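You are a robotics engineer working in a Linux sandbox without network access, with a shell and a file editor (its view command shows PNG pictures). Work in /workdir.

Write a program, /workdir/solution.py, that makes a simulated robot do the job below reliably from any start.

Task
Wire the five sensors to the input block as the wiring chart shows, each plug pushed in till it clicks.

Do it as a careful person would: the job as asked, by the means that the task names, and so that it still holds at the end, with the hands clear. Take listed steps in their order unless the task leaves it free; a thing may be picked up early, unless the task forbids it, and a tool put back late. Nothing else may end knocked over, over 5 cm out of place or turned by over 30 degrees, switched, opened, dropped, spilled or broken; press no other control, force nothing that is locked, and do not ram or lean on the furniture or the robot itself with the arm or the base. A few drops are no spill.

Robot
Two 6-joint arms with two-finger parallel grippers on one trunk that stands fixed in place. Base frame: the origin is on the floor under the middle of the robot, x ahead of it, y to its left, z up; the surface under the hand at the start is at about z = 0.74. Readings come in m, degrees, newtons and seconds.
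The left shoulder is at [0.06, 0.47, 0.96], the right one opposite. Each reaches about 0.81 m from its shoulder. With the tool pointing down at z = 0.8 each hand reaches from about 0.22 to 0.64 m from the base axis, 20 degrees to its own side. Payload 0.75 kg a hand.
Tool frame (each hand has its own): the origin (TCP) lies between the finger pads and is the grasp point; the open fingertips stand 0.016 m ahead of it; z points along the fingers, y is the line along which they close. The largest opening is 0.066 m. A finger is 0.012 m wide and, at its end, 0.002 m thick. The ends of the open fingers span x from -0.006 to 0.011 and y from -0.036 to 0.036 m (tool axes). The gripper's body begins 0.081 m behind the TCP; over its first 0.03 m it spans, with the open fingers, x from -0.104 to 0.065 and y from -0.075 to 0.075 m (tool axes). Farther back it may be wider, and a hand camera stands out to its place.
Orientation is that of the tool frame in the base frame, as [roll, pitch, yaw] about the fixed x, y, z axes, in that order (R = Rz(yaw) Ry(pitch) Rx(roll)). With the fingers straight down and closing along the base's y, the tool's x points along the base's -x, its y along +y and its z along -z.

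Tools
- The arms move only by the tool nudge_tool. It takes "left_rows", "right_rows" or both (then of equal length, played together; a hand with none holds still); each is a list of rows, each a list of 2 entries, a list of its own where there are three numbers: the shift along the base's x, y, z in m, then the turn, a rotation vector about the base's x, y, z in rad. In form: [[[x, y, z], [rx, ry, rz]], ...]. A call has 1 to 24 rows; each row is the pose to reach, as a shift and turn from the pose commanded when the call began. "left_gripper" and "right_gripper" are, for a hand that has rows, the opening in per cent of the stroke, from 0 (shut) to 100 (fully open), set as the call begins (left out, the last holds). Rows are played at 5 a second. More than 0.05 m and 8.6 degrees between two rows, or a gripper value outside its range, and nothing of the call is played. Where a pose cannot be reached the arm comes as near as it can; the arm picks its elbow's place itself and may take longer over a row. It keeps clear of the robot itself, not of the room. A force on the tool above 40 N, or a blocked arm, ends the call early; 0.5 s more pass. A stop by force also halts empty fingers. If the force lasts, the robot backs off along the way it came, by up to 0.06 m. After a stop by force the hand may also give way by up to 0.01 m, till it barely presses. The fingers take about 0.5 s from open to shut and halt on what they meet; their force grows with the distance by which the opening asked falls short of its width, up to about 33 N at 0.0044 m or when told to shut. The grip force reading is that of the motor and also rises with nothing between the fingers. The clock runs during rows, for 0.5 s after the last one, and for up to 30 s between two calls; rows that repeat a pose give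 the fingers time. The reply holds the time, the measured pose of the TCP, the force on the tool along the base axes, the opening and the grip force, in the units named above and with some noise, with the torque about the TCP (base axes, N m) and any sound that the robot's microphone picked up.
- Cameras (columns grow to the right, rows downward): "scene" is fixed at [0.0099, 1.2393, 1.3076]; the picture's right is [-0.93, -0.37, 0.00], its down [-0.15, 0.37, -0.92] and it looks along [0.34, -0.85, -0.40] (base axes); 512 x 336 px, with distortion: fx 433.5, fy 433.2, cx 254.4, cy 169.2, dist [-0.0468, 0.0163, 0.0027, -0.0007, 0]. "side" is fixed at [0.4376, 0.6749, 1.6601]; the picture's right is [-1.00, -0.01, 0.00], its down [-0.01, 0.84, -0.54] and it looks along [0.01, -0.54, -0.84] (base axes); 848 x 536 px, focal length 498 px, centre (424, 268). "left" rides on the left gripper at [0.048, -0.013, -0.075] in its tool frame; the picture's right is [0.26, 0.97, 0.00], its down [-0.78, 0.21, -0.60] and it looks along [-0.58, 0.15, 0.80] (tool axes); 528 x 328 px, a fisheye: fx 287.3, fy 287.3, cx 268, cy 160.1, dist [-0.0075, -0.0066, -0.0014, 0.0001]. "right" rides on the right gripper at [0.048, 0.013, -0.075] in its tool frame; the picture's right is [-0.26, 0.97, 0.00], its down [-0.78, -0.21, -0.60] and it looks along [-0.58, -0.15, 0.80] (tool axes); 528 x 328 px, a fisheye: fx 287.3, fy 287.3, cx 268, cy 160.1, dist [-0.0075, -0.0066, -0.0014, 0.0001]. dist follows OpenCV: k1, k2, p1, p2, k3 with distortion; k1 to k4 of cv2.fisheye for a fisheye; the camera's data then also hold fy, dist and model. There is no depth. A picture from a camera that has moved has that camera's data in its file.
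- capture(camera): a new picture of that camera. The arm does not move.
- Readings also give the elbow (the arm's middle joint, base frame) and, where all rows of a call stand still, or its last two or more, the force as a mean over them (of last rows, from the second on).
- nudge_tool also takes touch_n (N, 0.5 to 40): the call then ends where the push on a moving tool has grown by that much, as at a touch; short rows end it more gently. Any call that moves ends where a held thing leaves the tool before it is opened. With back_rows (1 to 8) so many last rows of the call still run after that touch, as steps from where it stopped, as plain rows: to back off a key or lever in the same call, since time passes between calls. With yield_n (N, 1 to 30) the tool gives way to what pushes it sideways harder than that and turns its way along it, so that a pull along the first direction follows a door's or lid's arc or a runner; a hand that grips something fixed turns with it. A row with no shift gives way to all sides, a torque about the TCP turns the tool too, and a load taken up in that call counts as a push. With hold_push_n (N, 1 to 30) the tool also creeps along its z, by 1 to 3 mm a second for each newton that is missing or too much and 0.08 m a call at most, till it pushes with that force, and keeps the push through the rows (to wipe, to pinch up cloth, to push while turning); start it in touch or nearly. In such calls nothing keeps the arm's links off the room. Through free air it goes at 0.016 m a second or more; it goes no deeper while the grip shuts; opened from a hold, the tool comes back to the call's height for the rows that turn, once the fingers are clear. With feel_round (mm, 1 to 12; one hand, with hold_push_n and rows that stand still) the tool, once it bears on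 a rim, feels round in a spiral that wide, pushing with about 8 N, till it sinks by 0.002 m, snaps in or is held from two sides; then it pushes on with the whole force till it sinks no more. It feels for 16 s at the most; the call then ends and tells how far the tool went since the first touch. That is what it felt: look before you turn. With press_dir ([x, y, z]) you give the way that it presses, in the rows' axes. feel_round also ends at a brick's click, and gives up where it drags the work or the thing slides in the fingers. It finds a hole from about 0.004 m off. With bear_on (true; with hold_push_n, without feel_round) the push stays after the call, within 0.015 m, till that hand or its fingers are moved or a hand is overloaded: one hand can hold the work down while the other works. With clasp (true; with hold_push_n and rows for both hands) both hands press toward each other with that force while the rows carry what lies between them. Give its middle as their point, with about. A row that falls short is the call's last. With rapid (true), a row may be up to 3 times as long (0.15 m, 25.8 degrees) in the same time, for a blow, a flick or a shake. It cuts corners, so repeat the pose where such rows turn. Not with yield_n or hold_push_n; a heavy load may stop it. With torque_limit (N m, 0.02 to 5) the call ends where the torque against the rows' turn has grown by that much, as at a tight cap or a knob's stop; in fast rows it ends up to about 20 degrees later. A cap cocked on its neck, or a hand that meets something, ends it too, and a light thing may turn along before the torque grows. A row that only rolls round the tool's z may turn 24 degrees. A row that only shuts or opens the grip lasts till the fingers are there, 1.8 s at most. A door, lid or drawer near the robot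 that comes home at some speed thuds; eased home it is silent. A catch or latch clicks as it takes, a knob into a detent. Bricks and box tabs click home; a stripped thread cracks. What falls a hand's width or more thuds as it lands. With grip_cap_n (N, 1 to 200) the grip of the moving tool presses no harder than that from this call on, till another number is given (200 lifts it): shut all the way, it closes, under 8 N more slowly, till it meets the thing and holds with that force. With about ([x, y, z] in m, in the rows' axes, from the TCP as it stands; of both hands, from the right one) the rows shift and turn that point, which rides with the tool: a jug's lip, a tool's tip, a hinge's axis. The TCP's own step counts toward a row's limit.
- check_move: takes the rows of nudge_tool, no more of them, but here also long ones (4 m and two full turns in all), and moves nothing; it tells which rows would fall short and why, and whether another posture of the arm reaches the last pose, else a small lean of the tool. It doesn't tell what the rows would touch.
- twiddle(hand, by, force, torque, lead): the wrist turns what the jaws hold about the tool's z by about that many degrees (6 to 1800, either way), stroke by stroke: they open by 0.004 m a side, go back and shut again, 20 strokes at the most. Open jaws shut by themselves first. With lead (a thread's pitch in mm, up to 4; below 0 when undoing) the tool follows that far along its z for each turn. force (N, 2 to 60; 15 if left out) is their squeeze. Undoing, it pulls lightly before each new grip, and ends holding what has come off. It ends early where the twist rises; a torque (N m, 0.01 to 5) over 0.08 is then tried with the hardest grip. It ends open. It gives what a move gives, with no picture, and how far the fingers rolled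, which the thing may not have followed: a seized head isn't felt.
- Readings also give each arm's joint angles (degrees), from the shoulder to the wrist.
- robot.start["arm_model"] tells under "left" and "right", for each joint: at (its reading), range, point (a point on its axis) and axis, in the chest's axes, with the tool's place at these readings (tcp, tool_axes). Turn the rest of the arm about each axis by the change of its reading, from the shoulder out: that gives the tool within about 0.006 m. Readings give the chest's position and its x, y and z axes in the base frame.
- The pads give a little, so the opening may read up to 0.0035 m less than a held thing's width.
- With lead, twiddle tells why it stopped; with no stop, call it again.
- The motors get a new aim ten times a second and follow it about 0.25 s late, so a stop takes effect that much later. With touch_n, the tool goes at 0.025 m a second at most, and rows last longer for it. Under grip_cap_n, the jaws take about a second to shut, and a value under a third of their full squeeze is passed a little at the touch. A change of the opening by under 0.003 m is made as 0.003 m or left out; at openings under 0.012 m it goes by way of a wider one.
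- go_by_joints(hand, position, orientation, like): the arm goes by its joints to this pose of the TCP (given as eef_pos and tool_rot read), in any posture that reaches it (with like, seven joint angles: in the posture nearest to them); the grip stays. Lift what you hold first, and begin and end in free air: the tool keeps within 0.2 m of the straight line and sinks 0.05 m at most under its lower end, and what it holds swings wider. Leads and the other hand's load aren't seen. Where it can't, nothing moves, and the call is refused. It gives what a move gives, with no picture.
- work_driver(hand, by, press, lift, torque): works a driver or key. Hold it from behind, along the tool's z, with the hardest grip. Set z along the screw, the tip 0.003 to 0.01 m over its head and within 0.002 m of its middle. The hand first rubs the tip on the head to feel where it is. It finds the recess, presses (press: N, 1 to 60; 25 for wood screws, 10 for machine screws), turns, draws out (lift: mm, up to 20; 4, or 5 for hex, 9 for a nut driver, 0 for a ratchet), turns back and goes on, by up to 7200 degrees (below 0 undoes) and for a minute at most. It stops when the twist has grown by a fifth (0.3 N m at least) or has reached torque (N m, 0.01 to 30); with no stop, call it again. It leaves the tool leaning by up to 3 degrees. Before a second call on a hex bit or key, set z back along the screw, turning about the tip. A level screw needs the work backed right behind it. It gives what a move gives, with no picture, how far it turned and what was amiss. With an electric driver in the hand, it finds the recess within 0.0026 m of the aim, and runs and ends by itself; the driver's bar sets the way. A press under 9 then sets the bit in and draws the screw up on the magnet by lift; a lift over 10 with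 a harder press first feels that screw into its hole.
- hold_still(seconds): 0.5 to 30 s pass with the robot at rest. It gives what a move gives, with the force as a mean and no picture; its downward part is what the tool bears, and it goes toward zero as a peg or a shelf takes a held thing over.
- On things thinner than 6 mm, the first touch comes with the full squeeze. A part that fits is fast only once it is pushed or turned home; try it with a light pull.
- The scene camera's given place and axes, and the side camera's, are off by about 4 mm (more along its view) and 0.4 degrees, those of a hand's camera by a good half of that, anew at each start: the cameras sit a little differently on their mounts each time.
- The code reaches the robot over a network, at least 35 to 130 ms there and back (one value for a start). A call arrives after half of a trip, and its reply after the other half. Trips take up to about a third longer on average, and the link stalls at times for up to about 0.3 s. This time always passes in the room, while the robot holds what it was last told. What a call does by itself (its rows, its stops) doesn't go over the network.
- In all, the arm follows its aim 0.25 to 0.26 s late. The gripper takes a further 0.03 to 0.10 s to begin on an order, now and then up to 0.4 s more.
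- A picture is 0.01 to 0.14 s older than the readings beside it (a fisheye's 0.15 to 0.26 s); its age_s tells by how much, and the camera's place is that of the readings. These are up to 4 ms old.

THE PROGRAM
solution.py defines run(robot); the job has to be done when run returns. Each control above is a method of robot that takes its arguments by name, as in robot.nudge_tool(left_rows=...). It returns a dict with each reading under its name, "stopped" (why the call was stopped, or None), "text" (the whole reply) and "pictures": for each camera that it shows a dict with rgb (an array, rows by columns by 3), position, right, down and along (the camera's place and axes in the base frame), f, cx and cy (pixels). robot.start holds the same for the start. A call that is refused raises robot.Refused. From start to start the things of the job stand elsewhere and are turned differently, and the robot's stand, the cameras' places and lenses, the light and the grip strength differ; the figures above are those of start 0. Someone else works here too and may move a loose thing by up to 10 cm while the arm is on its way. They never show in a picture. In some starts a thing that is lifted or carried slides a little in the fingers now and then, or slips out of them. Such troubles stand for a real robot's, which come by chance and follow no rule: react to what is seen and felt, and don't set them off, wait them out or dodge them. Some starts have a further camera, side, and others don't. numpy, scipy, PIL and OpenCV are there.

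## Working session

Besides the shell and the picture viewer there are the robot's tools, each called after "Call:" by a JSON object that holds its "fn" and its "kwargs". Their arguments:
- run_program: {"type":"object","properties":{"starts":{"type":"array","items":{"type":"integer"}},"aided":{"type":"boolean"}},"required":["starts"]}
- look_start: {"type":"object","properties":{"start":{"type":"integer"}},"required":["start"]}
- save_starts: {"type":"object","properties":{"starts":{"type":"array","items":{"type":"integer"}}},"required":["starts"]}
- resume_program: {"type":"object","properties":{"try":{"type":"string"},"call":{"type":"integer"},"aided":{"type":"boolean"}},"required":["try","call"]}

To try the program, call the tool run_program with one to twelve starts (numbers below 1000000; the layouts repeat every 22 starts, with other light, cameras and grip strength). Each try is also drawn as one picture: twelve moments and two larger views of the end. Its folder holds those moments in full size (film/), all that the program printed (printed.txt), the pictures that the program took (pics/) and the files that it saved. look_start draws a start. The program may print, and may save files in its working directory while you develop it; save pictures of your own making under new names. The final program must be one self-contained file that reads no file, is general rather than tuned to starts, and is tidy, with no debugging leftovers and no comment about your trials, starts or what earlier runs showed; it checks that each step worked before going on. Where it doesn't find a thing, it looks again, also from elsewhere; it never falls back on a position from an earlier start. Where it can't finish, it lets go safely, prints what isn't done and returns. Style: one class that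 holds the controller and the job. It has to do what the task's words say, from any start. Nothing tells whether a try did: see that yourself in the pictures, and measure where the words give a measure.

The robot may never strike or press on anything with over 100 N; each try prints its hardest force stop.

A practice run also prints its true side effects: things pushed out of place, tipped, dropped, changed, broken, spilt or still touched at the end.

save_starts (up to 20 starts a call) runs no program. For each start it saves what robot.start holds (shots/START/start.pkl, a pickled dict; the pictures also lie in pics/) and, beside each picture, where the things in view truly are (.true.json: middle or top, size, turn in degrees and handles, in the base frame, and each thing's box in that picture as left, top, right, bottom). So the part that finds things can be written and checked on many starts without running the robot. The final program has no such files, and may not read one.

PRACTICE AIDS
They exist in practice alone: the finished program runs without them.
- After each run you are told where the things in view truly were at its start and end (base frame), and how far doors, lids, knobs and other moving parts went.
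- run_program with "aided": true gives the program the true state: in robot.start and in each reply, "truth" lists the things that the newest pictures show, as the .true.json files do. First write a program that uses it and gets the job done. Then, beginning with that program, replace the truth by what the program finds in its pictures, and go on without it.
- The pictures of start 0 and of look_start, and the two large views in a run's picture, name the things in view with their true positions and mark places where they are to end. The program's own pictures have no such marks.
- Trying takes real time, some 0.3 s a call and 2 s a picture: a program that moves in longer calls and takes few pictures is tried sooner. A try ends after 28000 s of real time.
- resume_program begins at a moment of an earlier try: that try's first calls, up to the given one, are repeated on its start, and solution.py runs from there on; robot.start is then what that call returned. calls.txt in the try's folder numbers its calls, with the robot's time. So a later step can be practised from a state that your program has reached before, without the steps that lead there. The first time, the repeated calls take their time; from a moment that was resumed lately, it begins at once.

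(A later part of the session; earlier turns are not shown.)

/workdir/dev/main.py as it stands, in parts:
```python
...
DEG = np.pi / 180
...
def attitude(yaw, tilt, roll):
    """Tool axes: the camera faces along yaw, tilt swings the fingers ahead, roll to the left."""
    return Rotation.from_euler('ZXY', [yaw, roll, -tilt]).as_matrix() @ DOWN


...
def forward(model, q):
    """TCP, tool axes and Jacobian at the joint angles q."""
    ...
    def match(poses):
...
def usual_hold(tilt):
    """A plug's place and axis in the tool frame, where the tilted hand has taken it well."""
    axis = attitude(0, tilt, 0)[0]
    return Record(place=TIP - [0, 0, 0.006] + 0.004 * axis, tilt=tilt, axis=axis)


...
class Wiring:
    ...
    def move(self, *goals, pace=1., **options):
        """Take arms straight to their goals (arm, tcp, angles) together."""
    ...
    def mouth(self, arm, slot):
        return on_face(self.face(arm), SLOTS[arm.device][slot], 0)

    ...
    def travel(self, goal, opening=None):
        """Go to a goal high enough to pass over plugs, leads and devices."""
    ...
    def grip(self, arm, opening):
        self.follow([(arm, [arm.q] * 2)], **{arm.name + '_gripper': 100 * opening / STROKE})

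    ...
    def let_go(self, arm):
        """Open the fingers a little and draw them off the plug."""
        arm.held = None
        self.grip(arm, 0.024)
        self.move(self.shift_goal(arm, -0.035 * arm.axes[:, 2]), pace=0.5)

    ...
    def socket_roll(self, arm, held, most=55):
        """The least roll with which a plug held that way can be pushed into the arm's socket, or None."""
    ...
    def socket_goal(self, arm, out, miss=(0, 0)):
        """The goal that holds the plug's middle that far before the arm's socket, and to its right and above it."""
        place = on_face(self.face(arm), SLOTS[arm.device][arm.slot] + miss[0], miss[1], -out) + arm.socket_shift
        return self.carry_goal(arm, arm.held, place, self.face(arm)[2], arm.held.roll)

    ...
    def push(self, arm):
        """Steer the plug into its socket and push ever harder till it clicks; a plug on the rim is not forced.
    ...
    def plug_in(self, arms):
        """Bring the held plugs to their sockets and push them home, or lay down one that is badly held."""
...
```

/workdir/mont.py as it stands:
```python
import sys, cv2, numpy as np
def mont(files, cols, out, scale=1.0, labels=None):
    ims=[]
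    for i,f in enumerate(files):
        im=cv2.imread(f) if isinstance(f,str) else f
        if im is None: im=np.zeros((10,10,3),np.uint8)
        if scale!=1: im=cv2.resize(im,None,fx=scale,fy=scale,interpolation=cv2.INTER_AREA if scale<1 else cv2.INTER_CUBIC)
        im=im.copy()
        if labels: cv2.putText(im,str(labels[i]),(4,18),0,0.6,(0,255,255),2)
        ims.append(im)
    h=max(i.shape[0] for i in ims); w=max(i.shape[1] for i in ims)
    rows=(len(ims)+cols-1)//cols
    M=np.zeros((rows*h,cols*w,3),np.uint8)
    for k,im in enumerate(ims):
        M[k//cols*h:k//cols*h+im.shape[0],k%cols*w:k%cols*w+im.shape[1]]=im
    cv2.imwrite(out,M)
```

Call:
{"fn": "resume_program", "kwargs": {"try": "049_start404", "call": 440, "aided": true}}

```text
start 404: the program ran to its end; ended at 649 s after 1 calls; force stops 1, the hardest at 42 N; side effects: none; picture: runs/051_start404/film.png
truly, at the start (base frame, m): sensor lead middle [0.379, -0.041, 0.744]; sensor plug middle [0.367, 0.292, 0.746], turned 1.0 degrees; sensor plug middle [0.391, -0.374, 0.746], turned 176.0 degrees; sensor lead middle [0.383, 0.029, 0.745]; sensor plug middle [0.373, 0.363, 0.746], turned 1.0 degrees; sensor plug middle [0.433, -0.3, 0.746], turned -161.0 degrees; sensor lead middle [0.445, 0.021, 0.743]; sensor plug middle [0.417, 0.354, 0.746], turned 4.0 degrees; sensor plug middle [0.457, -0.31, 0.746], turned 172.0 degrees; sensor lead middle [0.457, 0.103, 0.744]; sensor plug middle [0.436, 0.436, 0.746], turned -177.0 degrees; sensor plug middle [0.493, -0.226, 0.746], turned 12.0 degrees; sensor lead middle [0.522, 0.036, 0.743]; sensor plug middle [0.518, 0.371, 0.747], turned -178.0 degrees; sensor plug middle [0.529, -0.299, 0.747], turned -179.0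 degrees
truly, at the end (base frame, m): sensor lead middle [0.459, 0.103, 0.775]; sensor plug middle [0.548, 0.347, 0.789], turned -85.0 degrees; sensor plug middle [0.549, -0.177, 0.79], turned -89.0 degrees; sensor lead middle [0.423, 0.06, 0.755]; sensor plug middle [0.441, 0.337, 0.755], turned 123.0 degrees; sensor plug middle [0.421, -0.261, 0.748], turned -4.0 degrees; sensor lead middle [0.422, 0.039, 0.758]; sensor plug middle [0.55, 0.191, 0.79], turned -91.0 degrees; sensor plug middle [0.55, -0.134, 0.79], turned -88.0 degrees; sensor lead middle [0.436, 0.147, 0.754]; sensor plug middle [0.549, 0.398, 0.789], turned 86.0 degrees; sensor plug middle [0.55, -0.092, 0.789], turned 93.0 degrees; sensor lead middle [0.453, 0.144, 0.769]; sensor plug middle [0.549, 0.296, 0.79], turned 91.0 degrees; sensor plug middle [0.549, -0.05, 0.791], turned 81.0 degrees; wiring chart middle [0.783, 0.062, 0.873], turned -100.0 degrees
    [[0.436, 0.319, 0.799], [0.509, -0.167, 0.789], [0.526, -0.178, 0.789], [0.525, 0.348, 0.787]]
[0.548, 0.347, 0.789] 93 -85.0 [0.778, 0.8]
    [[0.384, 0.327, 0.743], [0.424, -0.239, 0.749], [0.424, -0.239, 0.749], [0.419, 0.334, 0.749]]
[0.441, 0.337, 0.755] 105 123.0 [0.74, 0.771]
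    [[0.39, 0.194, 0.746], [0.392, -0.118, 0.745], [0.527, -0.134, 0.789], [0.527, 0.191, 0.79]]
[0.55, 0.191, 0.79] 90 -91.0 [0.781, 0.799]
    [[0.486, 0.385, 0.773], [0.443, -0.059, 0.76], [0.527, -0.091, 0.789], [0.527, 0.398, 0.788]]
[0.549, 0.398, 0.789] 92 86.0 [0.779, 0.799]
    [[0.411, 0.311, 0.774], [0.434, -0.039, 0.799], [0.527, -0.05, 0.792], [0.526, 0.297, 0.791]]
[0.549, 0.296, 0.79] 89 91.0 [0.781, 0.8]
```

```bash
cd /workdir && cp dev/resume.py solution.py && echo 0 > dev/count && cat > dev/resume.json <<'EOF'
{"old":"main_v15","run":"049_start404","calls":[531],"method":"withdraw","mute":["@"]}
EOF
cat > dev/exp.py <<'EOF'
def show():
    r=robot.capture(camera='left')
    for t in r['truth']:
        if t['name']=='sensor plug' and t['centre'][1]>0.1: print('T',t['centre'],t['tilt'],t['yaw'])
arm=w.left
for slot in (1,0,4):
    arm.slot=slot; arm.socket_shift=0
    filled=list(arm.filled); arm.filled=[s for s in filled if s!=slot]
    hold=usual_hold(10*DEG); hold.roll=w.socket_roll(arm,hold); print('roll',hold.roll)
    arm.held=hold
    goal=w.socket_goal(arm,0.022)
    arm.held=None
    w.travel((arm,goal[1]+[0,0,0.05],goal[2]),0.03)
    show()
    w.move(goal,pace=0.4)
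    arm.held=hold
    print(w.push(arm))
    arm.filled=filled
    w.let_go(arm)
    show()
EOF
echo ok
```

```text
ok
```

Call:
{"fn": "resume_program", "kwargs": {"try": "049_start404", "call": 531, "aided": true}}

```text
start 404: the program ran to its end; ended at 923 s after 80 calls; force stops 8, the hardest at 40 N; side effects: none; picture: runs/052_start404/film.png
truly, at the start (base frame, m): sensor lead middle [0.379, -0.041, 0.744]; sensor plug middle [0.367, 0.292, 0.746], turned 1.0 degrees; sensor plug middle [0.391, -0.374, 0.746], turned 176.0 degrees; sensor lead middle [0.383, 0.029, 0.745]; sensor plug middle [0.373, 0.363, 0.746], turned 1.0 degrees; sensor plug middle [0.433, -0.3, 0.746], turned -161.0 degrees; sensor lead middle [0.445, 0.021, 0.743]; sensor plug middle [0.417, 0.354, 0.746], turned 4.0 degrees; sensor plug middle [0.457, -0.31, 0.746], turned 172.0 degrees; sensor lead middle [0.457, 0.103, 0.744]; sensor plug middle [0.436, 0.436, 0.746], turned -177.0 degrees; sensor plug middle [0.493, -0.226, 0.746], turned 12.0 degrees; sensor lead middle [0.522, 0.036, 0.743]; sensor plug middle [0.518, 0.371, 0.747], turned -178.0 degrees; sensor plug middle [0.529, -0.299, 0.747], turned -179.0 degrees
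truly, at the end (base frame, m): sensor lead middle [0.453, 0.097, 0.771]; sensor plug middle [0.55, 0.347, 0.79], turned -90.0 degrees; sensor plug middle [0.549, -0.176, 0.79], turned -90.0 degrees; sensor lead middle [0.449, -0.001, 0.768]; sensor plug middle [0.549, 0.243, 0.789], turned 94.0 degrees; sensor plug middle [0.55, -0.26, 0.79], turned 90.0 degrees; sensor lead middle [0.424, 0.042, 0.758]; sensor plug middle [0.55, 0.191, 0.79], turned -90.0 degrees; sensor plug middle [0.55, -0.134, 0.79], turned -88.0 degrees; sensor lead middle [0.435, 0.153, 0.756]; sensor plug middle [0.55, 0.399, 0.79], turned 90.0 degrees; sensor plug middle [0.549, -0.091, 0.789], turned 92.0 degrees; sensor lead middle [0.44, 0.122, 0.766]; sensor plug middle [0.549, 0.296, 0.79], turned 85.0 degrees; sensor plug middle [0.549, -0.051, 0.79], turned 90.0 degrees; wiring chart middle [0.783, 0.062, 0.873], turned -100.0 degrees

[580] T [0.549, 0.296, 0.79] 91 85.0
[580] roll 0.0
[581] T [0.55, 0.347, 0.79] 90 -90.0
[581] T [0.549, 0.243, 0.789] 92 94.0
[581] T [0.55, 0.191, 0.79] 91 -92.0
[581] T [0.55, 0.399, 0.79] 90 90.0
[581] T [0.549, 0.296, 0.79] 91 85.0
[583] push left 4 0.025   [-1.1  0.6 23.1] [ 0.5  0.1 -0.1] [ 0. -0.  2.]
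[584] push left 4 0.0225   [-1.2 -1.2 23.9] [-0.1 -0.3  0.1] [-9.  6.  1.]
[585] push left 4 0.02   [ 0.6 -0.2 20.7] [-0.3 -0.2  0. ] [-8.  6.  2.]
[586] push left 4 shut   [ 0.7 -0.2 20.7] [-0.4 -0.2  0. ] [-7.  4.  3.] 0.012
[587] push left 4 0   [ 0.7 -0.2 20.7] [-0.4 -0.3  0. ] [-10.   6.   3.] [0. 0. 0.] [ 2. -0. -1.]
[588] push left 4 5   [ 0.5 -0.2 20.7] [-0.2 -0.4  0.1] [-16.   8.   4.] [ 5. -0.  0.] [ 8. -2. -2.]
[589] push left 4 10   [ 0.3 -0.3 20.5] [ 0.  -0.3  0.1] [-13.   1.   4.] [10. -0.  0.] [ 4.  4. -3.]
[590] push left 4 14   [ 0.2 -0.3 20.5] [ 0.1 -0.3  0.1] [-28.   9.   2.] [14. -0.  0.] [19. -3. -1.]
[591] push left 4 17   [ 0.2 -0.3 20.7] [-0.  -0.4  0.2] [-31.  10.  -0.] [17. -0.  0.] [22. -4.  2.]
[592] push left 4 20   [ 0.1 -0.4 20.6] [ 0.1 -0.4  0.2] [-26.   3.   3.] [20. -0.  0.] [17.  3. -2.]
[593] push left 4 23   [-0.  -0.2 20.5] [ 0.1 -0.4  0.3] [-34.   9.  -1.] [23. -0.  0.] [26. -3.  3.]
[594] push left 4 26   [-0.1 -0.2 20.4] [ 0.2 -0.4  0.3] [-34.   5.   2.] [26. -1.  0.] [25.  0. -1.]
[595] push left 4 29   [-0.2  0.  18.6] [-0.   0.1  0.3] [-37.   6.   0.] [29. -1.  0.] [28. -1.  1.]
[596] push left 4 32 the force on the tool passed i  [ 0.5  0.2 18.7] [ 0.1 -0.1  0.4] [-3.  2. -0.] [32. -3.  0.] [-6.  4.  2.]
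[597] push left 4 10   [ 0.3 -0.  18.5] [ 0.1 -0.1  0.2] [-17.   3.   4.] [10. -0.  0.] [ 8.  3. -2.]
[598] push left 4 20   [ 0.  -0.  18.3] [0.2 0.  0.2] [-31.   8.   2.] [20. -0.  0.] [22. -2. -0.]
[599] push left 4 34 the force on the tool passed i  [ 0.4  0.4 17.3] [-0.1  0.1  0.3] [-4.  3.  0.] [34. -4.  0.] [-4.  2.  1.]
[600] push left 4 10   [ 0.   0.5 17.2] [-0.   0.   0.2] [-22.   8.  -1.] [10. -0.  0.] [13. -2.  2.]
[601] push left 4 20   [-0.2  0.3 17.1] [0.1 0.1 0.3] [-27.   4.   0.] [20. -0.  0.] [18.  2.  1.]
[602] push left 4 38 the force on the tool passed i  [ 0.7  0.5 16.4] [-0.   0.   0.3] [-1.  2.  0.] [38. -8.  0.] [-8.  4.  1.]
[603] retry left [-0.2  0. ] [ 0.6 -0.2 20.7] stuck 0.0165 38
[603] stuck
[605] T [0.55, 0.347, 0.79] 90 -90.0
[605] T [0.549, 0.243, 0.789] 92 94.0
[605] T [0.55, 0.191, 0.79] 90 -90.0
[605] T [0.55, 0.399, 0.79] 90 90.0
[605] T [0.549, 0.296, 0.79] 91 85.0
```

```bash
cd /workdir && grep -v ' T \[' runs/052_start404/printed.txt | cut -c1-170 | head -60; grep ' T \[' runs/052_start404/printed.txt | head -12
```

```text
[531] roll 0.0
[534] push left 1 0.025   [-0.4 -0.  22.4] [0.  0.3 0. ] [-1.  0.  1.]
[535] push left 1 0.0225   [-0.5 -0.1 22.6] [0.  0.2 0.1] [-4.  1.  2.]
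[536] push left 1 0.02   [-0.5 -0.1 21.6] [-0.  -0.1 -0.2] [-8.  2.  1.]
[537] push left 1 shut   [-0.1  0.1 21.3] [ 0.1 -0.3 -0.4] [-7.  1.  2.] 0.012
[538] push left 1 0   [-0.2  0.1 21.3] [ 0.2 -0.3 -0.1] [-9.  2.  3.] [0. 0. 0.] [ 1.  1. -1.]
[539] push left 1 5   [-0.2  0.  20.9] [ 0.  -0.4  0.1] [-12.   1.   4.] [ 5. -0.  0.] [ 4.  2. -3.]
[540] push left 1 10   [-0.4  0.  19.4] [-0.1 -0.3  0.1] [-20.   3.   2.] [10. -0.  0.] [12. -0. -1.]
[541] push left 1 14   [-0.5  0.  19.3] [-0.3 -0.4  0.2] [-26.   3.   2.] [14. -0.  0.] [18. -1. -0.]
[542] push left 1 17   [-0.4  0.  19.1] [-0.2 -0.4  0.2] [-22.   2.   3.] [17. -0.  0.] [14.  0. -2.]
[543] push left 1 20   [-0.3  0.1 19. ] [ 0.  -0.4  0.2] [-29.   2.   3.] [20. -0.  0.] [21.  0. -1.]
[544] push left 1 23   [-0.3  0.2 18.7] [ 0.1 -0.4  0.2] [-33.   3.   4.] [23. -0.  0.] [25. -1. -3.]
[545] push left 1 26   [-0.3  0.5 18.5] [ 0.1 -0.4  0.2] [-34.   2.   2.] [26. -1.  0.] [26.  0. -1.]
[546] push left 1 29   [ 0.   0.8 18.2] [ 0.1 -0.4  0.2] [-36.   4.   0.] [29. -1.  0.] [28. -1.  1.]
[547] push left 1 32   [-0.1  0.9 16.3] [ 0.1 -0.   0.1] [-40.   3.  -1.] [32. -1.  0.] [32. -1.  2.]
[548] push left 1 10   [ 0.3  0.9 16.2] [ 0.1 -0.1  0.1] [-20.   2.   3.] [10. -0.  0.] [12.  0. -1.]
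[549] push left 1 20   [ 0.1  0.9 16.2] [ 0.1 -0.3  0. ] [-34.   5.   0.] [20. -0.  0.] [26. -2.  1.]
[550] push left 1 34 the force on the tool passed i  [ 0.4  0.8 16. ] [ 0.2 -0.5  0.1] [-0.  0.  3.] [34. -1.  0.] [-8.  2. -2.]
[551] push left 1 10   [ 0.3  0.9 16.1] [ 0.1 -0.5  0. ] [-13.   2.   2.] [10. -0.  0.] [ 5.  0. -0.]
[552] push left 1 20   [ 0.1  0.9 16.1] [ 0.2 -0.5  0.1] [-30.   4.   0.] [20. -0.  0.] [22. -1.  1.]
[553] push left 1 38 the force on the tool passed i  [ 0.2  1.3 13.6] [0.1 0.1 0.1] [-1. -1.  4.] [38. -1.  0.] [-7.  3. -2.]
[554] retry left [-0.2  0. ] [-0.5 -0.1 21.6] stuck 0.0137 38
[554] stuck
[556] roll 0.0
[559] push left 0 0.025   [-0.1  0.5 23.8] [ 0.1  0.  -0.1] [-6.  1.  2.]
[560] push left 0 0.0225   [-0.3 -0.3 23.1] [-0.2 -0.2 -0.1] [-7.  1.  1.]
[561] push left 0 0.02   [-0.1 -0.  20.4] [-0.2 -0.1 -0.1] [-8.  1.  2.]
[562] push left 0 shut   [-0.5 -0.1 20.2] [-0.1 -0.1  0.1] [-7.  2.  3.] 0.0118
[563] push left 0 0   [-0.3 -0.1 20.2] [ 0.3 -0.2  0.2] [-11.   2.   4.] [0. 0. 0.] [ 3. -1. -1.]
[564] push left 0 5   [-0.3 -0.1 20.1] [ 0.3 -0.3  0.2] [-14.   1.   3.] [ 5. -0.  0.] [ 6. -0. -1.]
[565] push left 0 10   [-0.4 -0.1 20. ] [ 0.3 -0.4  0.2] [-20.   1.   3.] [10. -0.  0.] [12. -0. -1.]
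[566] push left 0 14   [-0.2 -0.2 19.9] [ 0.4 -0.4  0.1] [-25.   2.   3.] [14. -0.  0.] [17. -2. -0.]
[567] push left 0 17   [-0.1 -0.2 19.9] [ 0.4 -0.5  0.2] [-23.   0.   3.] [17. -0.  0.] [15.  0. -1.]
[568] push left 0 20   [-0.1 -0.2 19.6] [ 0.4 -0.4  0.2] [-26.  -0.   5.] [20. -0.  0.] [18.  1. -2.]
[569] push left 0 23   [-0.1  0.  19.4] [ 0.4 -0.4  0.2] [-40.   3.   2.] [23. -0.  0.] [32. -2. -0.]
[570] push left 0 26   [-0.4  0.  19.1] [ 0.2 -0.4  0.1] [-36.   1.   3.] [26. -1.  0.] [27.  0. -0.]
[571] push left 0 29 the force on the tool passed i  [ 0.2  0.7 18.3] [ 0.4 -0.4  0.1] [ 1. -0.  6.] [29. -1.  0.] [-9.  1. -3.]
[572] push left 0 10   [ 0.1  0.7 18.4] [ 0.5 -0.4  0.2] [-18.   1.   3.] [10. -0.  0.] [10. -1. -0.]
[573] push left 0 20   [-0.   0.7 18.3] [ 0.5 -0.4  0.2] [-22.   1.   3.] [20. -0.  0.] [14. -0. -1.]
[574] push left 0 34 the force on the tool passed i  [-0.   1.3 15. ] [0.1 0.5 0.2] [ 1. -0.  5.] [34. -1.  0.] [-9.  1. -2.]
[575] push left 0 10   [-0.1  1.5 15. ] [ 0.2 -0.2  0.4] [-23.   2.   2.] [10. -0.  0.] [15. -2.  0.]
[576] push left 0 20   [-0.2  1.4 14.9] [ 0.2 -0.2  0.3] [-29.   2.   3.] [20. -0.  0.] [21. -1. -0.]
[577] push left 0 38 the force on the tool passed i  [-0.   1.5 13.8] [0.3 0.  0.2] [ 2. -0.  5.] [38. -1.  0.] [-10.   1.  -3.]
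[578] retry left [-0.2  0. ] [-0.1 -0.  20.4] stuck 0.0139 38
[578] stuck
[580] roll 0.0
[583] push left 4 0.025   [-1.1  0.6 23.1] [ 0.5  0.1 -0.1] [ 0. -0.  2.]
[584] push left 4 0.0225   [-1.2 -1.2 23.9] [-0.1 -0.3  0.1] [-9.  6.  1.]
[585] push left 4 0.02   [ 0.6 -0.2 20.7] [-0.3 -0.2  0. ] [-8.  6.  2.]
[586] push left 4 shut   [ 0.7 -0.2 20.7] [-0.4 -0.2  0. ] [-7.  4.  3.] 0.012
[587] push left 4 0   [ 0.7 -0.2 20.7] [-0.4 -0.3  0. ] [-10.   6.   3.] [0. 0. 0.] [ 2. -0. -1.]
[588] push left 4 5   [ 0.5 -0.2 20.7] [-0.2 -0.4  0.1] [-16.   8.   4.] [ 5. -0.  0.] [ 8. -2. -2.]
[589] push left 4 10   [ 0.3 -0.3 20.5] [ 0.  -0.3  0.1] [-13.   1.   4.] [10. -0.  0.] [ 4.  4. -3.]
[590] push left 4 14   [ 0.2 -0.3 20.5] [ 0.1 -0.3  0.1] [-28.   9.   2.] [14. -0.  0.] [19. -3. -1.]
[591] push left 4 17   [ 0.2 -0.3 20.7] [-0.  -0.4  0.2] [-31.  10.  -0.] [17. -0.  0.] [22. -4.  2.]
[592] push left 4 20   [ 0.1 -0.4 20.6] [ 0.1 -0.4  0.2] [-26.   3.   3.] [20. -0.  0.] [17.  3. -2.]
[593] push left 4 23   [-0.  -0.2 20.5] [ 0.1 -0.4  0.3] [-34.   9.  -1.] [23. -0.  0.] [26. -3.  3.]
[594] push left 4 26   [-0.1 -0.2 20.4] [ 0.2 -0.4  0.3] [-34.   5.   2.] [26. -1.  0.] [25.  0. -1.]
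[595] push left 4 29   [-0.2  0.  18.6] [-0.   0.1  0.3] [-37.   6.   0.] [29. -1.  0.] [28. -1.  1.]
[596] push left 4 32 the force on the tool passed i  [ 0.5  0.2 18.7] [ 0.1 -0.1  0.4] [-3.  2. -0.] [32. -3.  0.] [-6.  4.  2.]
[532] T [0.548, 0.346, 0.789] 92 -85.0
[532] T [0.549, 0.243, 0.789] 92 94.0
[532] T [0.55, 0.191, 0.79] 90 -92.0
[532] T [0.549, 0.398, 0.789] 92 86.0
[532] T [0.549, 0.296, 0.79] 91 85.0
[556] T [0.55, 0.347, 0.79] 90 -90.0
[556] T [0.549, 0.243, 0.789] 92 94.0
[556] T [0.55, 0.191, 0.79] 90 -92.0
[556] T [0.549, 0.398, 0.789] 92 86.0
[556] T [0.549, 0.296, 0.79] 91 85.0
[557] T [0.55, 0.347, 0.79] 90 -90.0
[557] T [0.549, 0.243, 0.789] 92 94.0
```

```bash
cd /workdir && echo 0 > dev/count && cat > dev/exp.py <<'EOF'
def show(y,tag):
    r=robot.capture(camera='left')
    for t in r['truth']:
        if t['name']=='sensor plug' and abs(t['centre'][1]-y)<0.01: print('T',tag,t['centre'],t['tilt'],np.round(w.left.force),w.reply.get('heard'))
arm=w.left
for slot in (0,):
    arm.slot=slot; arm.socket_shift=0
    y=w.mouth(arm,slot)[1]
    filled=list(arm.filled); arm.filled=[s for s in filled if s!=slot]
    hold=usual_hold(10*DEG); hold.roll=w.socket_roll(arm,hold)
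    arm.held=hold
    goal=w.socket_goal(arm,0.019)
    arm.held=None
    w.travel((arm,goal[1]+[0,0,0.05],goal[2]),0.03)
    w.move(goal,pace=0.4)
    w.grip(arm,0)
    q0=arm.q.copy()
    jac=forward(arm.model,q0+arm.offset)[2]; give=jac[:3].T/STIFFNESS[:,None]
    for top in (4,8,12,16,20,24,28):
        for f in (top/2,top):
            w.aim(arm,q0+give@np.array([-f,0,0]),3)
        show(y,-top)
        if arm.tcp[0]<goal[1][0]-0.012: break
        w.aim(arm,arm.q,2)
        show(y,0)
        c=w.clicks
        for f in (10,20,27):
            w.aim(arm,q0+give@np.array([f,0,0]),3)
        show(y,'pushed')
        w.aim(arm,arm.q,2); q0=arm.q.copy()
        print('clicks',w.clicks-c)
    w.let_go(arm)
EOF
echo ok
```

```text
ok
```

Call:
{"fn": "resume_program", "kwargs": {"try": "049_start404", "call": 531, "aided": true}}

```text
start 404: the program ran to its end; ended at 876 s after 58 calls; force stops 0; side effects: none; picture: runs/053_start404/film.png
truly, at the start (base frame, m): sensor lead middle [0.379, -0.041, 0.744]; sensor plug middle [0.367, 0.292, 0.746], turned 1.0 degrees; sensor plug middle [0.391, -0.374, 0.746], turned 176.0 degrees; sensor lead middle [0.383, 0.029, 0.745]; sensor plug middle [0.373, 0.363, 0.746], turned 1.0 degrees; sensor plug middle [0.433, -0.3, 0.746], turned -161.0 degrees; sensor lead middle [0.445, 0.021, 0.743]; sensor plug middle [0.417, 0.354, 0.746], turned 4.0 degrees; sensor plug middle [0.457, -0.31, 0.746], turned 172.0 degrees; sensor lead middle [0.457, 0.103, 0.744]; sensor plug middle [0.436, 0.436, 0.746], turned -177.0 degrees; sensor plug middle [0.493, -0.226, 0.746], turned 12.0 degrees; sensor lead middle [0.522, 0.036, 0.743]; sensor plug middle [0.518, 0.371, 0.747], turned -178.0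 degrees; sensor plug middle [0.529, -0.299, 0.747], turned -179.0 degrees
truly, at the end (base frame, m): sensor lead middle [0.452, 0.096, 0.77]; sensor plug middle [0.548, 0.346, 0.789], turned -85.0 degrees; sensor plug middle [0.549, -0.176, 0.79], turned -90.0 degrees; sensor lead middle [0.449, -0.002, 0.768]; sensor plug middle [0.549, 0.243, 0.789], turned 94.0 degrees; sensor plug middle [0.55, -0.26, 0.79], turned 90.0 degrees; sensor lead middle [0.423, 0.041, 0.758]; sensor plug middle [0.55, 0.191, 0.79], turned -92.0 degrees; sensor plug middle [0.55, -0.134, 0.79], turned -88.0 degrees; sensor lead middle [0.424, 0.151, 0.749]; sensor plug middle [0.533, 0.401, 0.747], turned 105.0 degrees; sensor plug middle [0.549, -0.091, 0.789], turned 92.0 degrees; sensor lead middle [0.44, 0.122, 0.765]; sensor plug middle [0.549, 0.296, 0.79], turned 85.0 degrees; sensor plug middle [0.549, -0.051, 0.79], turned 90.0 degrees; wiring chart middle [0.783, 0.062, 0.873], turned -100.0 degrees
[541] clicks 0
[548] clicks 0
[555] clicks 0
[562] clicks 0
[569] clicks 0
[571] T -24 [0.528, 0.389, 0.781] 90 [ 1. -0.  2.] pop
```

```bash
cd /workdir && cat show.py | head -40; python3 show.py 049_start406:281,288,298,374,381,391,421,428,439 c=3 s=1 z=1; sed -n '/^\[268\]/,/^\[299\]/p' runs/049_start406/log.txt | cut -c1-220
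```

```text
import sys; sys.path.insert(0,'dev')
import rec,numpy as np
from mont import mont
# show.py run:call,call,a-b ...  [c=cols] [s=scale] [z=crop]
ims=[];lab=[];cols=3;sc=1;crop=0
for a in sys.argv[1:]:
    if a.startswith('c='): cols=int(a[2:]); continue
    if a.startswith('s='): sc=float(a[2:]); continue
    if a.startswith('z='): crop=1; continue
    run,sel=a.split(':'); d=rec.load(run)
    for t in sel.split(','):
        lo,hi=(t.split('-')+[t])[:2]
        for v in d['views']:
            if int(lo)<=v.call<=int(hi): ims.append(v.rgb[::-1,::-1,::-1].astype(np.uint8)); lab.append(f'{run}:{v.call}{v.arm[0]}')
if crop: ims=[i[90:,150:380] for i in ims]
mont(ims,cols,'v/a.png',sc,lab)
[268] firm left [-2.3 -1.2] 0.0118 [-1.8 -1.4] 
[268] LAY DOWN left [0.326 0.348 0.765]
[268] The left hand lays its plug down to take it anew.
[269]    move 1 True [('left', [0.451, 0.132, 0.826], [-0.0, 10.0, 0.0], [1.3, 1.3, -6.0]), ('right', [0.466, -0.178, 0.826], [-0.0, 10.0, -0.0], [0.8, -0.3, -4.4])]  
[270]    move 1 True [('left', [0.326, 0.338, 0.826], [90.0, 10.0, 0.0], [2.0, -4.2, 14.2]), ('right', [0.326, -0.268, 0.826], [-90.0, 10.0, 0.0], [2.5, 1.5, 9.8])]  
[271]    move 1 True [('left', [0.326, 0.338, 0.776], [90.0, 10.0, 0.0], [-2.1, 2.4, -0.3]), ('right', [0.326, -0.268, 0.776], [-90.0, 10.0, 0.0], [0.1, 0.2, 1.1])]  
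[272]    move 1 True [('left', [0.323, 0.34, 0.76], [90.0, 10.0, 0.0], [-0.7, 0.3, -0.2])]  
[274]    move 1 True [('left', [0.323, 0.334, 0.794], [90.0, 10.0, 0.0], [0.5, -1.5, -1.2])]  
[275]    move 1 True [('left', [0.324, 0.333, 0.82], [90.0, 10.0, 0.0], [0.0, -0.5, 0.3])]  
[276]    move 1 True [('left', [0.388, 0.315, 1.017], [90.0, -22.0, 0.0], [0.9, -0.8, -2.5])]  
[278]    move 1 True [('left', [0.488, 0.345, 1.017], [90.0, -22.0, 0.0], [1.4, 0.1, -3.0])]  
[279] survey left [(0.359, 0.419, 90, np.float64(0.94)), (0.327, 0.353, 104, np.float64(0.92)), (0.312, 0.211, 95, np.float64(0.86))]
[279] stray left [0.323 0.35  0.747] [0.327 0.353 0.747]
[280]    move 1 True [('left', [0.343, 0.363, 0.878], [104.0, -22.0, 0.0], [-3.2, -0.2, 6.2])]  
[281]   close left 0.92 [(array([0.3273, 0.352 ]), 105, np.float64(0.95))]
[281] pick left (array([0.3273, 0.352 , 0.747 ]), 105, np.float64(0.95)) (0.0, np.float64(0.0), (array([105.,  10.,   0.]), np.float64(0.024), np.float64(0.0)))
[282]    move 1 True [('left', [0.331, 0.338, 0.827], [105.0, 10.0, 0.0], [-0.0, 2.0, -1.4])]  
[283]    move 1 True [('left', [0.329, 0.344, 0.79], [105.0, 10.0, 0.0], [0.8, 0.1, 0.3])]  
[284]    move 1 True [('left', [0.329, 0.347, 0.772], [105.0, 10.0, 0.0], [0.3, -0.1, 0.5])]  
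[285]    move 1 True [('left', [0.328, 0.349, 0.762], [105.0, 10.0, 0.0], [-0.1, 0.0, 0.6])]  
[286]    move 1 True [('left', [0.328, 0.35, 0.757], [105.0, 10.0, 0.0], [-0.4, -1.0, 1.2])]  
[287]   lowest 0.0007 gap 0.0118 [ 1. -2. 12.]
[288]   place [-1.  -1.6 11.1] ends [5.2 1.7]
[289]    move 1 True [('right', [0.324, -0.25, 0.775], [-90.0, 10.0, 0.0], [0.6, 2.1, 1.2])]  
[290]    move 1 True [('left', [0.327, 0.346, 0.776], [105.0, 10.0, 0.0], [-0.5, 1.9, -2.2])]  
[290]   before 0.601 0.06 3 [-1.  1. -6.] [-4. -4.  1.]
[291]    move 1 True [('left', [0.327, 0.378, 0.773], [105.0, 10.0, 0.0], [1.3, -2.6, 1.6]), ('right', [0.325, -0.278, 0.776], [-90.0, 10.0, 0.0], [-0.3, 1.0, 0.2])]  
[291] stretch 0.6572 0.0038 [ 6. -3. -4.] [ 5.  6. -5.] 
[291]   before 0.6572 0.06 3 [ 6. -3. -4.] [ 5.  6. -5.]
[292]    move 1 True [('left', [0.328, 0.405, 0.775], [105.0, 9.0, -0.0], [0.4, -15.4, 1.8]), ('right', [0.324, -0.307, 0.777], [-90.0, 10.0, 0.0], [-1.9, 17.1, 4.0])]  
[292] stretch 0.6844 0.0328 [  5. -13.  -4.] [ 4. 15. -3.] 
[293]    move 1 True [('left', [0.329, 0.36, 0.777], [103.0, 9.0, -1.0], [-1.0, 17.4, -3.1]), ('right', [0.322, -0.26, 0.781], [-89.0, 8.0, 1.0], [2.7, -18.6, -4.2])]  
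[294]    move 1 True [('left', [0.328, 0.367, 0.826], [105.0, 10.0, 0.0], [0.6, 0.1, -0.7]), ('right', [0.325, -0.268, 0.826], [-90.0, 10.0, 0.0], [-1.1, -0.2, -0.6])]  
[295]    move 1 True [('left', [0.458, 0.141, 0.826], [-0.0, 10.0, 0.0], [0.5, 1.8, -5.3]), ('right', [0.468, -0.188, 0.826], [-0.0, 10.0, 0.0], [0.1, 0.4, -4.2])]  
[296]    move 1 True [('left', [0.458, 0.141, 0.801], [-0.0, 10.0, 0.0], [-0.4, 0.4, -1.4]), ('right', [0.468, -0.188, 0.801], [-0.0, 10.0, 0.0], [-0.2, 0.6, 0.9])]  
[297]    move 1 True [('left', [0.469, 0.141, 0.801], [-0.0, 10.0, 0.0], [-0.9, -0.4, 0.1]), ('right', [0.479, -0.189, 0.801], [-0.0, 10.0, 0.0], [-0.2, 0.0, -0.8])]  
[298] firm left [1.8 0.8] 0.0117 [5.1 0.8] 
[299] ring left [-0.  0. -0.] 10 0
```

View /workdir/v/a.png

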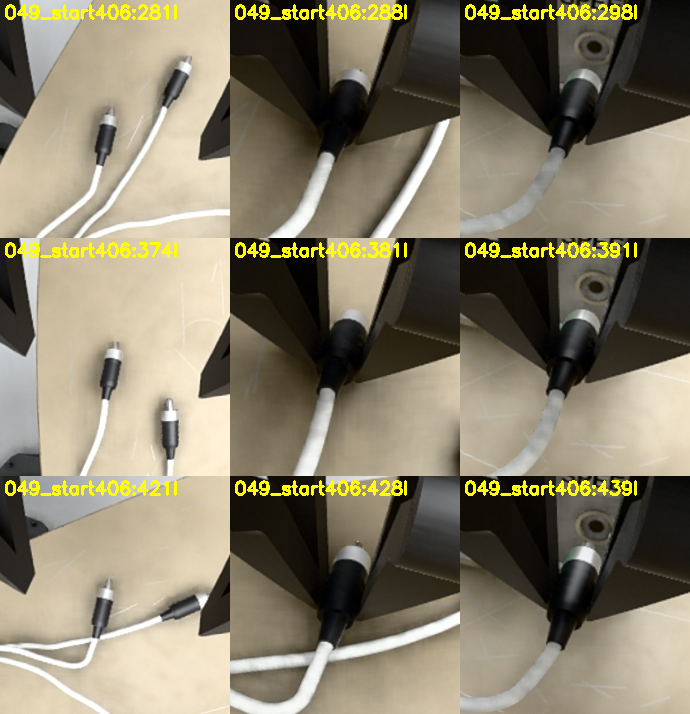

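```bash
cd /workdir && cat > dev/t54.py <<'EOF'
import re,glob,numpy as np
rows=[]
for f in sorted(glob.glob('/workdir/runs/0[2-4]*_start*/log.txt')):
    last={}; arm=None
    for line in open(f):
        m=re.match(r'\[(\d+)\] pick (left|right).*',line)
        if m:
            arm=m.group(2); t=re.findall(r'array\(\[([^\]]*)\]\)',line); ang=t[1] if len(t)>1 else ''
        m=re.match(r'\[(\d+)\]\s+place \[(.*?)\] ends \[(.*?)\]',line)
        if m:
            e=[float(x) for x in m.group(3).split()]
            last[arm]=dict(f=f.split('/')[-2],call=int(m.group(1)),arm=arm,e=e,ang=ang.replace(' ',''),res=[],firm=[]); rows.append(last[arm])
        m=re.match(r'\[(\d+)\] try (left|right) \[(.*?)\] \[(.*?)\] (\w+)',line)
        if m and m.group(2) in last: last[m.group(2)]['res'].append((m.group(5),m.group(4).split()[:2]))
        m=re.match(r'\[(\d+)\] firm (left|right) \[(.*?)\] (\S+) \[(.*?)\]',line)
        if m and m.group(2) in last: last[m.group(2)]['firm'].append([float(x) for x in m.group(5).split()])
print(len(rows))
d=np.array([r['e'][1]-r['e'][0] for r in rows])
for lo,hi in zip([-20,-3,-2.2,-1.7,-1.3,-1,-.5,0,.6,1.4],[-3,-2.2,-1.7,-1.3,-1,-.5,0,.6,1.4,20]):
    s=[r for r,x in zip(rows,d) if lo<=x<hi]; t=[r for r in s if r['res']]
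    print(lo,hi,len(s),len(t),sum(r['res'][0][0]=='click' for r in t))
for r,x in sorted(zip(rows,d),key=lambda a:a[1]):
    if x<-1.9: print(r['f'],r['call'],r['arm'],r['ang'],r['e'],round(x,1),r['firm'][:1],r['res'])
EOF
python3 dev/t54.py | cut -c1-230
```

```text
1415
-20 -3 12 7 3
-3 -2.2 8 5 4
-2.2 -1.7 13 9 8
-1.7 -1.3 48 36 35
-1.3 -1 105 89 81
-1 -0.5 502 403 391
-0.5 0 559 467 458
0 0.6 144 127 124
0.6 1.4 11 8 6
1.4 20 13 8 1
038_start331 397 right -99.,-10.,12. [4.9, -5.9] -10.8 [] []
020_start56 212 left 74.,10.,0. [5.8, -0.8] -6.6 [] [('click', ['0.', '-0.6'])]
030_start303 267 left 78.,10.,0. [4.7, -0.7] -5.4 [] []
046_start395 1627 left 73.,10.,0. [4.9, -0.5] -5.4 [] []
049_start527 457 left 59.,10.,-24. [4.2, -0.8] -5.0 [[-0.8, 5.2]] []
046_start395 882 left 91.,10.,0. [4.4, 0.3] -4.1 [[0.9, 0.2]] [('click', ['-0.5', '0.3'])]
030_start305 208 left 84.,10.,-18. [2.3, -1.8] -4.1 [] [('rim', ['0.7', '-0.2']), ('click', ['0.4', '1.'])]
049_start406 381 left 77.,10.,0. [6.0, 2.1] -3.9 [[4.4, 0.1]] [('stuck', ['1.3', '-0.2'])]
023_start210 205 left 76.,10.,0. [1.5, -2.2] -3.7 [] [('click', ['-0.3', '-0.2'])]
046_start395 262 right -86.,30.,0. [2.7, -0.8] -3.5 [[2.4, -0.5]] [('rim', ['-2.1', '0.6']), ('rim', ['2.3', '0.5']), ('rim', ['-0.2', '-2.5']), ('rim', ['-0.1', '2.4']), ('rim', ['-1.5', '-0.5'])]
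049_start406 288 left 105.,10.,0. [5.2, 1.7] -3.5 [[5.1, 0.8]] [('rim', ['0.6', '-0.6']), ('rim', ['-0.5', '0.4']), ('rim', ['-0.4', '-1.5']), ('rim', ['1.3', '1.7']), ('rim', ['-1.4', '-0.1'])]
046_start395 1282 left 19.,10.,0. [4.5, 1.2] -3.3 [] []
045_start351 175 right -90.,36.,0. [-0.8, -3.8] -3.0 [[-0.0, -2.6]] [('rim', ['-0.7', '0.1']), ('rim', ['0.9', '0.2']), ('rim', ['0.8', '-1.4'])]
046_start395 2223 left 135.,10.,0. [2.9, -0.1] -3.0 [] []
046_start395 1921 left 58.,10.,0. [3.4, 0.6] -2.8 [] []
021_start111 158 left 80.,24.,-6. [2.4, -0.1] -2.5 [] [('click', ['-0.3', '0.3'])]
021_start111 221 right -62.,10.,0. [3.0, 0.6] -2.4 [] [('click', ['-0.3', '-0.3'])]
037_start323 312 left 87.,10.,0. [2.4, 0.0] -2.4 [] [('click', ['0.2', '-0.7'])]
046_start373 337 left 58.,10.,0. [5.8, 3.4] -2.4 [[0.4, -0.2]] [('click', ['1.1', '-0.'])]
036_start313 231 left 55.,10.,0. [4.0, 1.7] -2.3 [] []
021_start111 75 right -96.,10.,24. [-3.4, -5.5] -2.1 [] [('click', ['0.4', '0.3'])]
049_start404 482 right -100.,10.,0. [1.0, -1.1] -2.1 [[1.0, -0.9]] [('click', ['0.1', '0.3'])]
046_start395 2322 left 117.,10.,0. [4.4, 2.4] -2.0 [] []
046_start395 2416 left 99.,10.,0. [5.4, 3.4] -2.0 [] []
038_start331 196 right -98.,10.,0. [2.1, 0.1] -2.0 [] [('click', ['0.1', '-0.3'])]
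046_start395 2964 left 111.,10.,0. [6.0, 4.0] -2.0 [] []
038_start338 279 right -72.,10.,0. [0.3, -1.6] -1.9 [] [('click', ['-0.4', '-0.1'])]
```

```bash
cd /workdir && sed -n '/^\[38[1-9]\]/p' runs/049_start406/log.txt | cut -c1-120; echo 0 > dev/count && cat > dev/resume.json <<'EOF'
{"old":"main_v15","run":"049_start406","calls":[293,386],"method":"plug_in","mute":["@"]}
EOF
cat > dev/exp.py <<'EOF'
arm=w.left
axis,_,up=attitude(0,arm.held.tilt,0)
arm.held.place=arm.held.place-0.004*up
w.lay_down=lambda arm: print('would lay down')
w.plug_in([w.left,w.right])
EOF
echo ok
```

```text
[381]   place [ 0.1 -1.6 10.8] ends [6.  2.1]
[382]    move 1 True [('right', [0.325, -0.13, 0.776], [-90.0, 10.0, -0.0], [2.3, 1.6, 2.3])]  
[383]    move 1 True [('left', [0.318, 0.464, 0.776], [77.0, 10.0, 0.0], [1.1, -0.2, 1.3])]  
[383]   before 0.5964 0.06 3 [ 3. -1. -5.] [-4. -6.  2.]
[384]    move 1 True [('left', [0.319, 0.494, 0.777], [77.0, 10.0, -0.0], [1.7, -1.9, -0.5]), ('right', [0.327, -0.158, 
[384] stretch 0.6544 0.002 [ 5. -0. -4.] [ 5.  8. -5.] 
[384]   before 0.6544 0.06 3 [ 5. -0. -4.] [ 5.  8. -5.]
[385]    move 1 True [('left', [0.321, 0.522, 0.776], [77.0, 10.0, -0.0], [2.3, -12.2, -0.7]), ('right', [0.326, -0.188,
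[385] stretch 0.6843 0.0301 [ -4. -11.   2.] [ 6. 16. -4.] 
[386]    move 1 True [('left', [0.323, 0.48, 0.776], [75.0, 10.0, -1.0], [-4.2, 13.6, -1.8]), ('right', [0.321, -0.14, 0
[387]    move 1 True [('left', [0.319, 0.483, 0.826], [77.0, 10.0, 0.0], [-1.9, 0.1, 0.9]), ('right', [0.327, -0.148, 0.
[388]    move 1 True [('left', [0.458, 0.141, 0.826], [-0.0, 10.0, 0.0], [-1.7, 4.7, -9.8]), ('right', [0.468, -0.188, 0
[389]    move 1 True [('left', [0.458, 0.141, 0.801], [-0.0, 10.0, 0.0], [0.7, -0.6, 0.3]), ('right', [0.468, -0.188, 0.
ok
```

Call:
{"fn": "resume_program", "kwargs": {"try": "049_start406", "call": 293}}

```text
start 406: the program ran to its end; ended at 484 s after 5 calls; force stops 0; side effects: sw lead2 a is still touched; sw lead2 b is still touched; picture: runs/054_start406/film.png
truly, at the start (base frame, m): sensor lead middle [0.354, -0.117, 0.746]; sensor plug middle [0.317, 0.21, 0.746], turned 6.0 degrees; sensor plug middle [0.387, -0.439, 0.746], turned 166.0 degrees; sensor lead middle [0.354, 0.084, 0.744]; sensor plug middle [0.369, 0.418, 0.746], turned 178.0 degrees; sensor plug middle [0.347, -0.25, 0.746], turned 5.0 degrees; sensor lead middle [0.38, -0.042, 0.743]; sensor plug middle [0.392, 0.292, 0.747], turned 180.0 degrees; sensor plug middle [0.358, -0.375, 0.747], turned 178.0 degrees; sensor lead middle [0.426, 0.069, 0.743]; sensor plug middle [0.45, 0.403, 0.747], turned -4.0 degrees; sensor plug middle [0.401, -0.265, 0.747], turned 177.0 degrees; sensor lead middle [0.461, -0.104, 0.743]; sensor plug middle [0.446, 0.23, 0.747], turned -177.0 degrees; sensor plug middle [0.477, -0.438, 0.747], turned -177.0 degrees; wiring chart middle [0.775, -0.054, 0.873], turned -105.0 degrees
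truly, at the end (base frame, m): sensor lead middle [0.345, -0.12, 0.744]; sensor plug middle [0.317, 0.212, 0.746], turned 2.0 degrees; sensor lead middle [0.336, 0.085, 0.744]; sensor plug middle [0.364, 0.418, 0.746], turned -1.0 degrees; sensor plug middle [0.326, -0.248, 0.746], turned -173.0 degrees; sensor lead middle [0.372, 0.031, 0.762]; sensor plug middle [0.477, 0.141, 0.794], turned 116.0 degrees; sensor plug middle [0.479, -0.184, 0.791], turned -95.0 degrees; sensor lead middle [0.347, 0.058, 0.758]; sensor plug middle [0.5, 0.245, 0.79], turned 89.0 degrees; sensor plug middle [0.499, -0.1, 0.789], turned 104.0 degrees; sensor lead middle [0.38, 0.105, 0.763]; sensor plug middle [0.499, 0.348, 0.789], turned 88.0 degrees; sensor plug middle [0.499, -0.141, 0.789], turned 92.0 degrees; wiring chart middle [0.775, -0.054, 0.873], turned -105.0 degrees
[298] firm left [2.6 5.9] 0.0117 [6.  5.9] 
[298] would lay down
```

```bash
cd /workdir && echo 0 > dev/count && cat > dev/resume.json <<'EOF'
{"old":"main_v15","run":"049_start406","calls":[293,386,293,386],"method":"plug_in","mute":["@"]}
EOF
cat > dev/exp.py <<'EOF'
arm=w.left
axis,_,up=attitude(0,arm.held.tilt,0)
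arm.held.place=arm.held.place-0.004*up
w.lay_down=lambda arm: print('would lay down')
w.firm=lambda arm: True
w.plug_in([w.left])
EOF
echo ok
```

```text
ok
```

Call:
{"fn": "resume_program", "kwargs": {"try": "049_start406", "call": 293}}

```text
start 406: the program ran to its end; ended at 516 s after 27 calls; force stops 3, the hardest at 40 N; side effects: sw lead2 a is still touched; sw lead2 b is still touched; picture: runs/055_start406/film.png
truly, at the start (base frame, m): sensor lead middle [0.354, -0.117, 0.746]; sensor plug middle [0.317, 0.21, 0.746], turned 6.0 degrees; sensor plug middle [0.387, -0.439, 0.746], turned 166.0 degrees; sensor lead middle [0.354, 0.084, 0.744]; sensor plug middle [0.369, 0.418, 0.746], turned 178.0 degrees; sensor plug middle [0.347, -0.25, 0.746], turned 5.0 degrees; sensor lead middle [0.38, -0.042, 0.743]; sensor plug middle [0.392, 0.292, 0.747], turned 180.0 degrees; sensor plug middle [0.358, -0.375, 0.747], turned 178.0 degrees; sensor lead middle [0.426, 0.069, 0.743]; sensor plug middle [0.45, 0.403, 0.747], turned -4.0 degrees; sensor plug middle [0.401, -0.265, 0.747], turned 177.0 degrees; sensor lead middle [0.461, -0.104, 0.743]; sensor plug middle [0.446, 0.23, 0.747], turned -177.0 degrees; sensor plug middle [0.477, -0.438, 0.747], turned -177.0 degrees; wiring chart middle [0.775, -0.054, 0.873], turned -105.0 degrees
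truly, at the end (base frame, m): sensor lead middle [0.341, -0.12, 0.744]; sensor plug middle [0.317, 0.212, 0.746], turned 2.0 degrees; sensor lead middle [0.335, 0.085, 0.743]; sensor plug middle [0.364, 0.418, 0.746], turned -1.0 degrees; sensor plug middle [0.326, -0.248, 0.746], turned -173.0 degrees; sensor lead middle [0.353, 0.03, 0.759]; sensor plug middle [0.468, 0.141, 0.798], turned 131.0 degrees; sensor plug middle [0.323, -0.276, 0.764], turned 176.0 degrees; sensor lead middle [0.347, 0.059, 0.759]; sensor plug middle [0.5, 0.245, 0.79], turned 89.0 degrees; sensor plug middle [0.499, -0.1, 0.789], turned 105.0 degrees; sensor lead middle [0.381, 0.105, 0.763]; sensor plug middle [0.499, 0.348, 0.789], turned 88.0 degrees; sensor plug middle [0.499, -0.141, 0.789], turned 92.0 degrees; wiring chart middle [0.775, -0.054, 0.873], turned -105.0 degrees
[298] ring left [0. 0. 0.] 10 0
[299] push left 4 0.033   [ 0.2 -1.8 33. ] [ 0.1 -0.1  0.1] [-7.  7.  2.]
[300] push left 4 0.0305   [-0.5 -0.7 30.6] [-0.   0.1 -0. ] [-8.  7.  0.]
[301] push left 4 0.028   [-0.  -0.1 27.9] [-0.   0.1 -0. ] [-8.  6.  1.]
[302] push left 4 0   [ 0.1 -0.2 22.9] [ 0.1 -0.1  0.1] [-9.  8.  1.] [0. 0. 0.] [ 1. -2. -0.]
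[303] push left 4 5   [ 0.1 -0.1 21.6] [ 0.2 -0.2  0.1] [-14.   6.   2.] [ 5. -0.  0.] [ 6.  0. -1.]
[304] push left 4 10   [ 0.1 -0.1 20.9] [ 0.5 -0.2  0.1] [-14.   3.   4.] [10. -0.  0.] [ 6.  3. -2.]
[305] push left 4 14   [ 0.1 -0.1 20.7] [ 0.4 -0.3  0.3] [-20.   5.   4.] [14. -0.  0.] [12.  1. -3.]
[306] push left 4 17   [ 0.2  0.  20. ] [ 0.3 -0.3  0.4] [-26.   8.   3.] [17. -0.  0.] [18. -1. -2.]
[307] push left 4 20   [-0.1  0.3 19.2] [ 0.4 -0.2  0.4] [-32.  11.   1.] [20. -0.  0.] [23. -5.  0.]
[308] push left 4 23   [-0.3  1.6 17.2] [0.4 0.  0.3] [-38.  11.  -0.] [23. -0.  0.] [30. -5.  1.]
[309] push left 4 26   [-0.3  1.7 16.6] [0.3 0.1 0.3] [-35.   7.   2.] [26. -0.  0.] [27. -0. -1.]
[310] push left 4 29 the force on the tool passed i  [ 0.4  2.5 15.9] [ 0.4 -0.1  0.5] [1. 0. 3.] [29. -2.  0.] [-10.   6.  -1.]
[311] push left 4 10   [-0.   2.4 15.6] [ 0.2 -0.2  0.3] [-10.  -1.   5.] [10. -0.  0.] [ 2.  7. -4.]
[312] push left 4 20   [-0.5  2.6 15.5] [ 0.2 -0.1  0.3] [-31.   9.  -2.] [20. -0.  0.] [23. -2.  3.]
[313] push left 4 34 the force on the tool passed i  [ 0.1  3.  12. ] [0.1 0.5 0. ] [-1.  2.  2.] [34. -7.  0.] [-7.  5. -1.]
[314] push left 4 10   [-0.4  3.1 12. ] [-0.1  0.4 -0.1] [-18.   6.  -1.] [10. -0.  0.] [10.  0.  2.]
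[315] push left 4 20   [-0.7  3.3 11.8] [-0.1  0.4 -0.1] [-28.   7.  -2.] [20. -0.  0.] [20. -0.  3.]
[316] push left 4 38 the force on the tool passed i  [ 0.1  3.4 11.3] [-0.1  0.3  0.1] [-2.  1.  2.] [ 38. -11.   0.] [-7.  5. -0.]
[317] try left [ 0.  -0.2] [-0.  -0.1 27.9] stuck 0.0114 38
[317] NO CLICK left stuck
[318] stands left [-3.3  5.9] [0.01 0.07]
[320] would lay down
```

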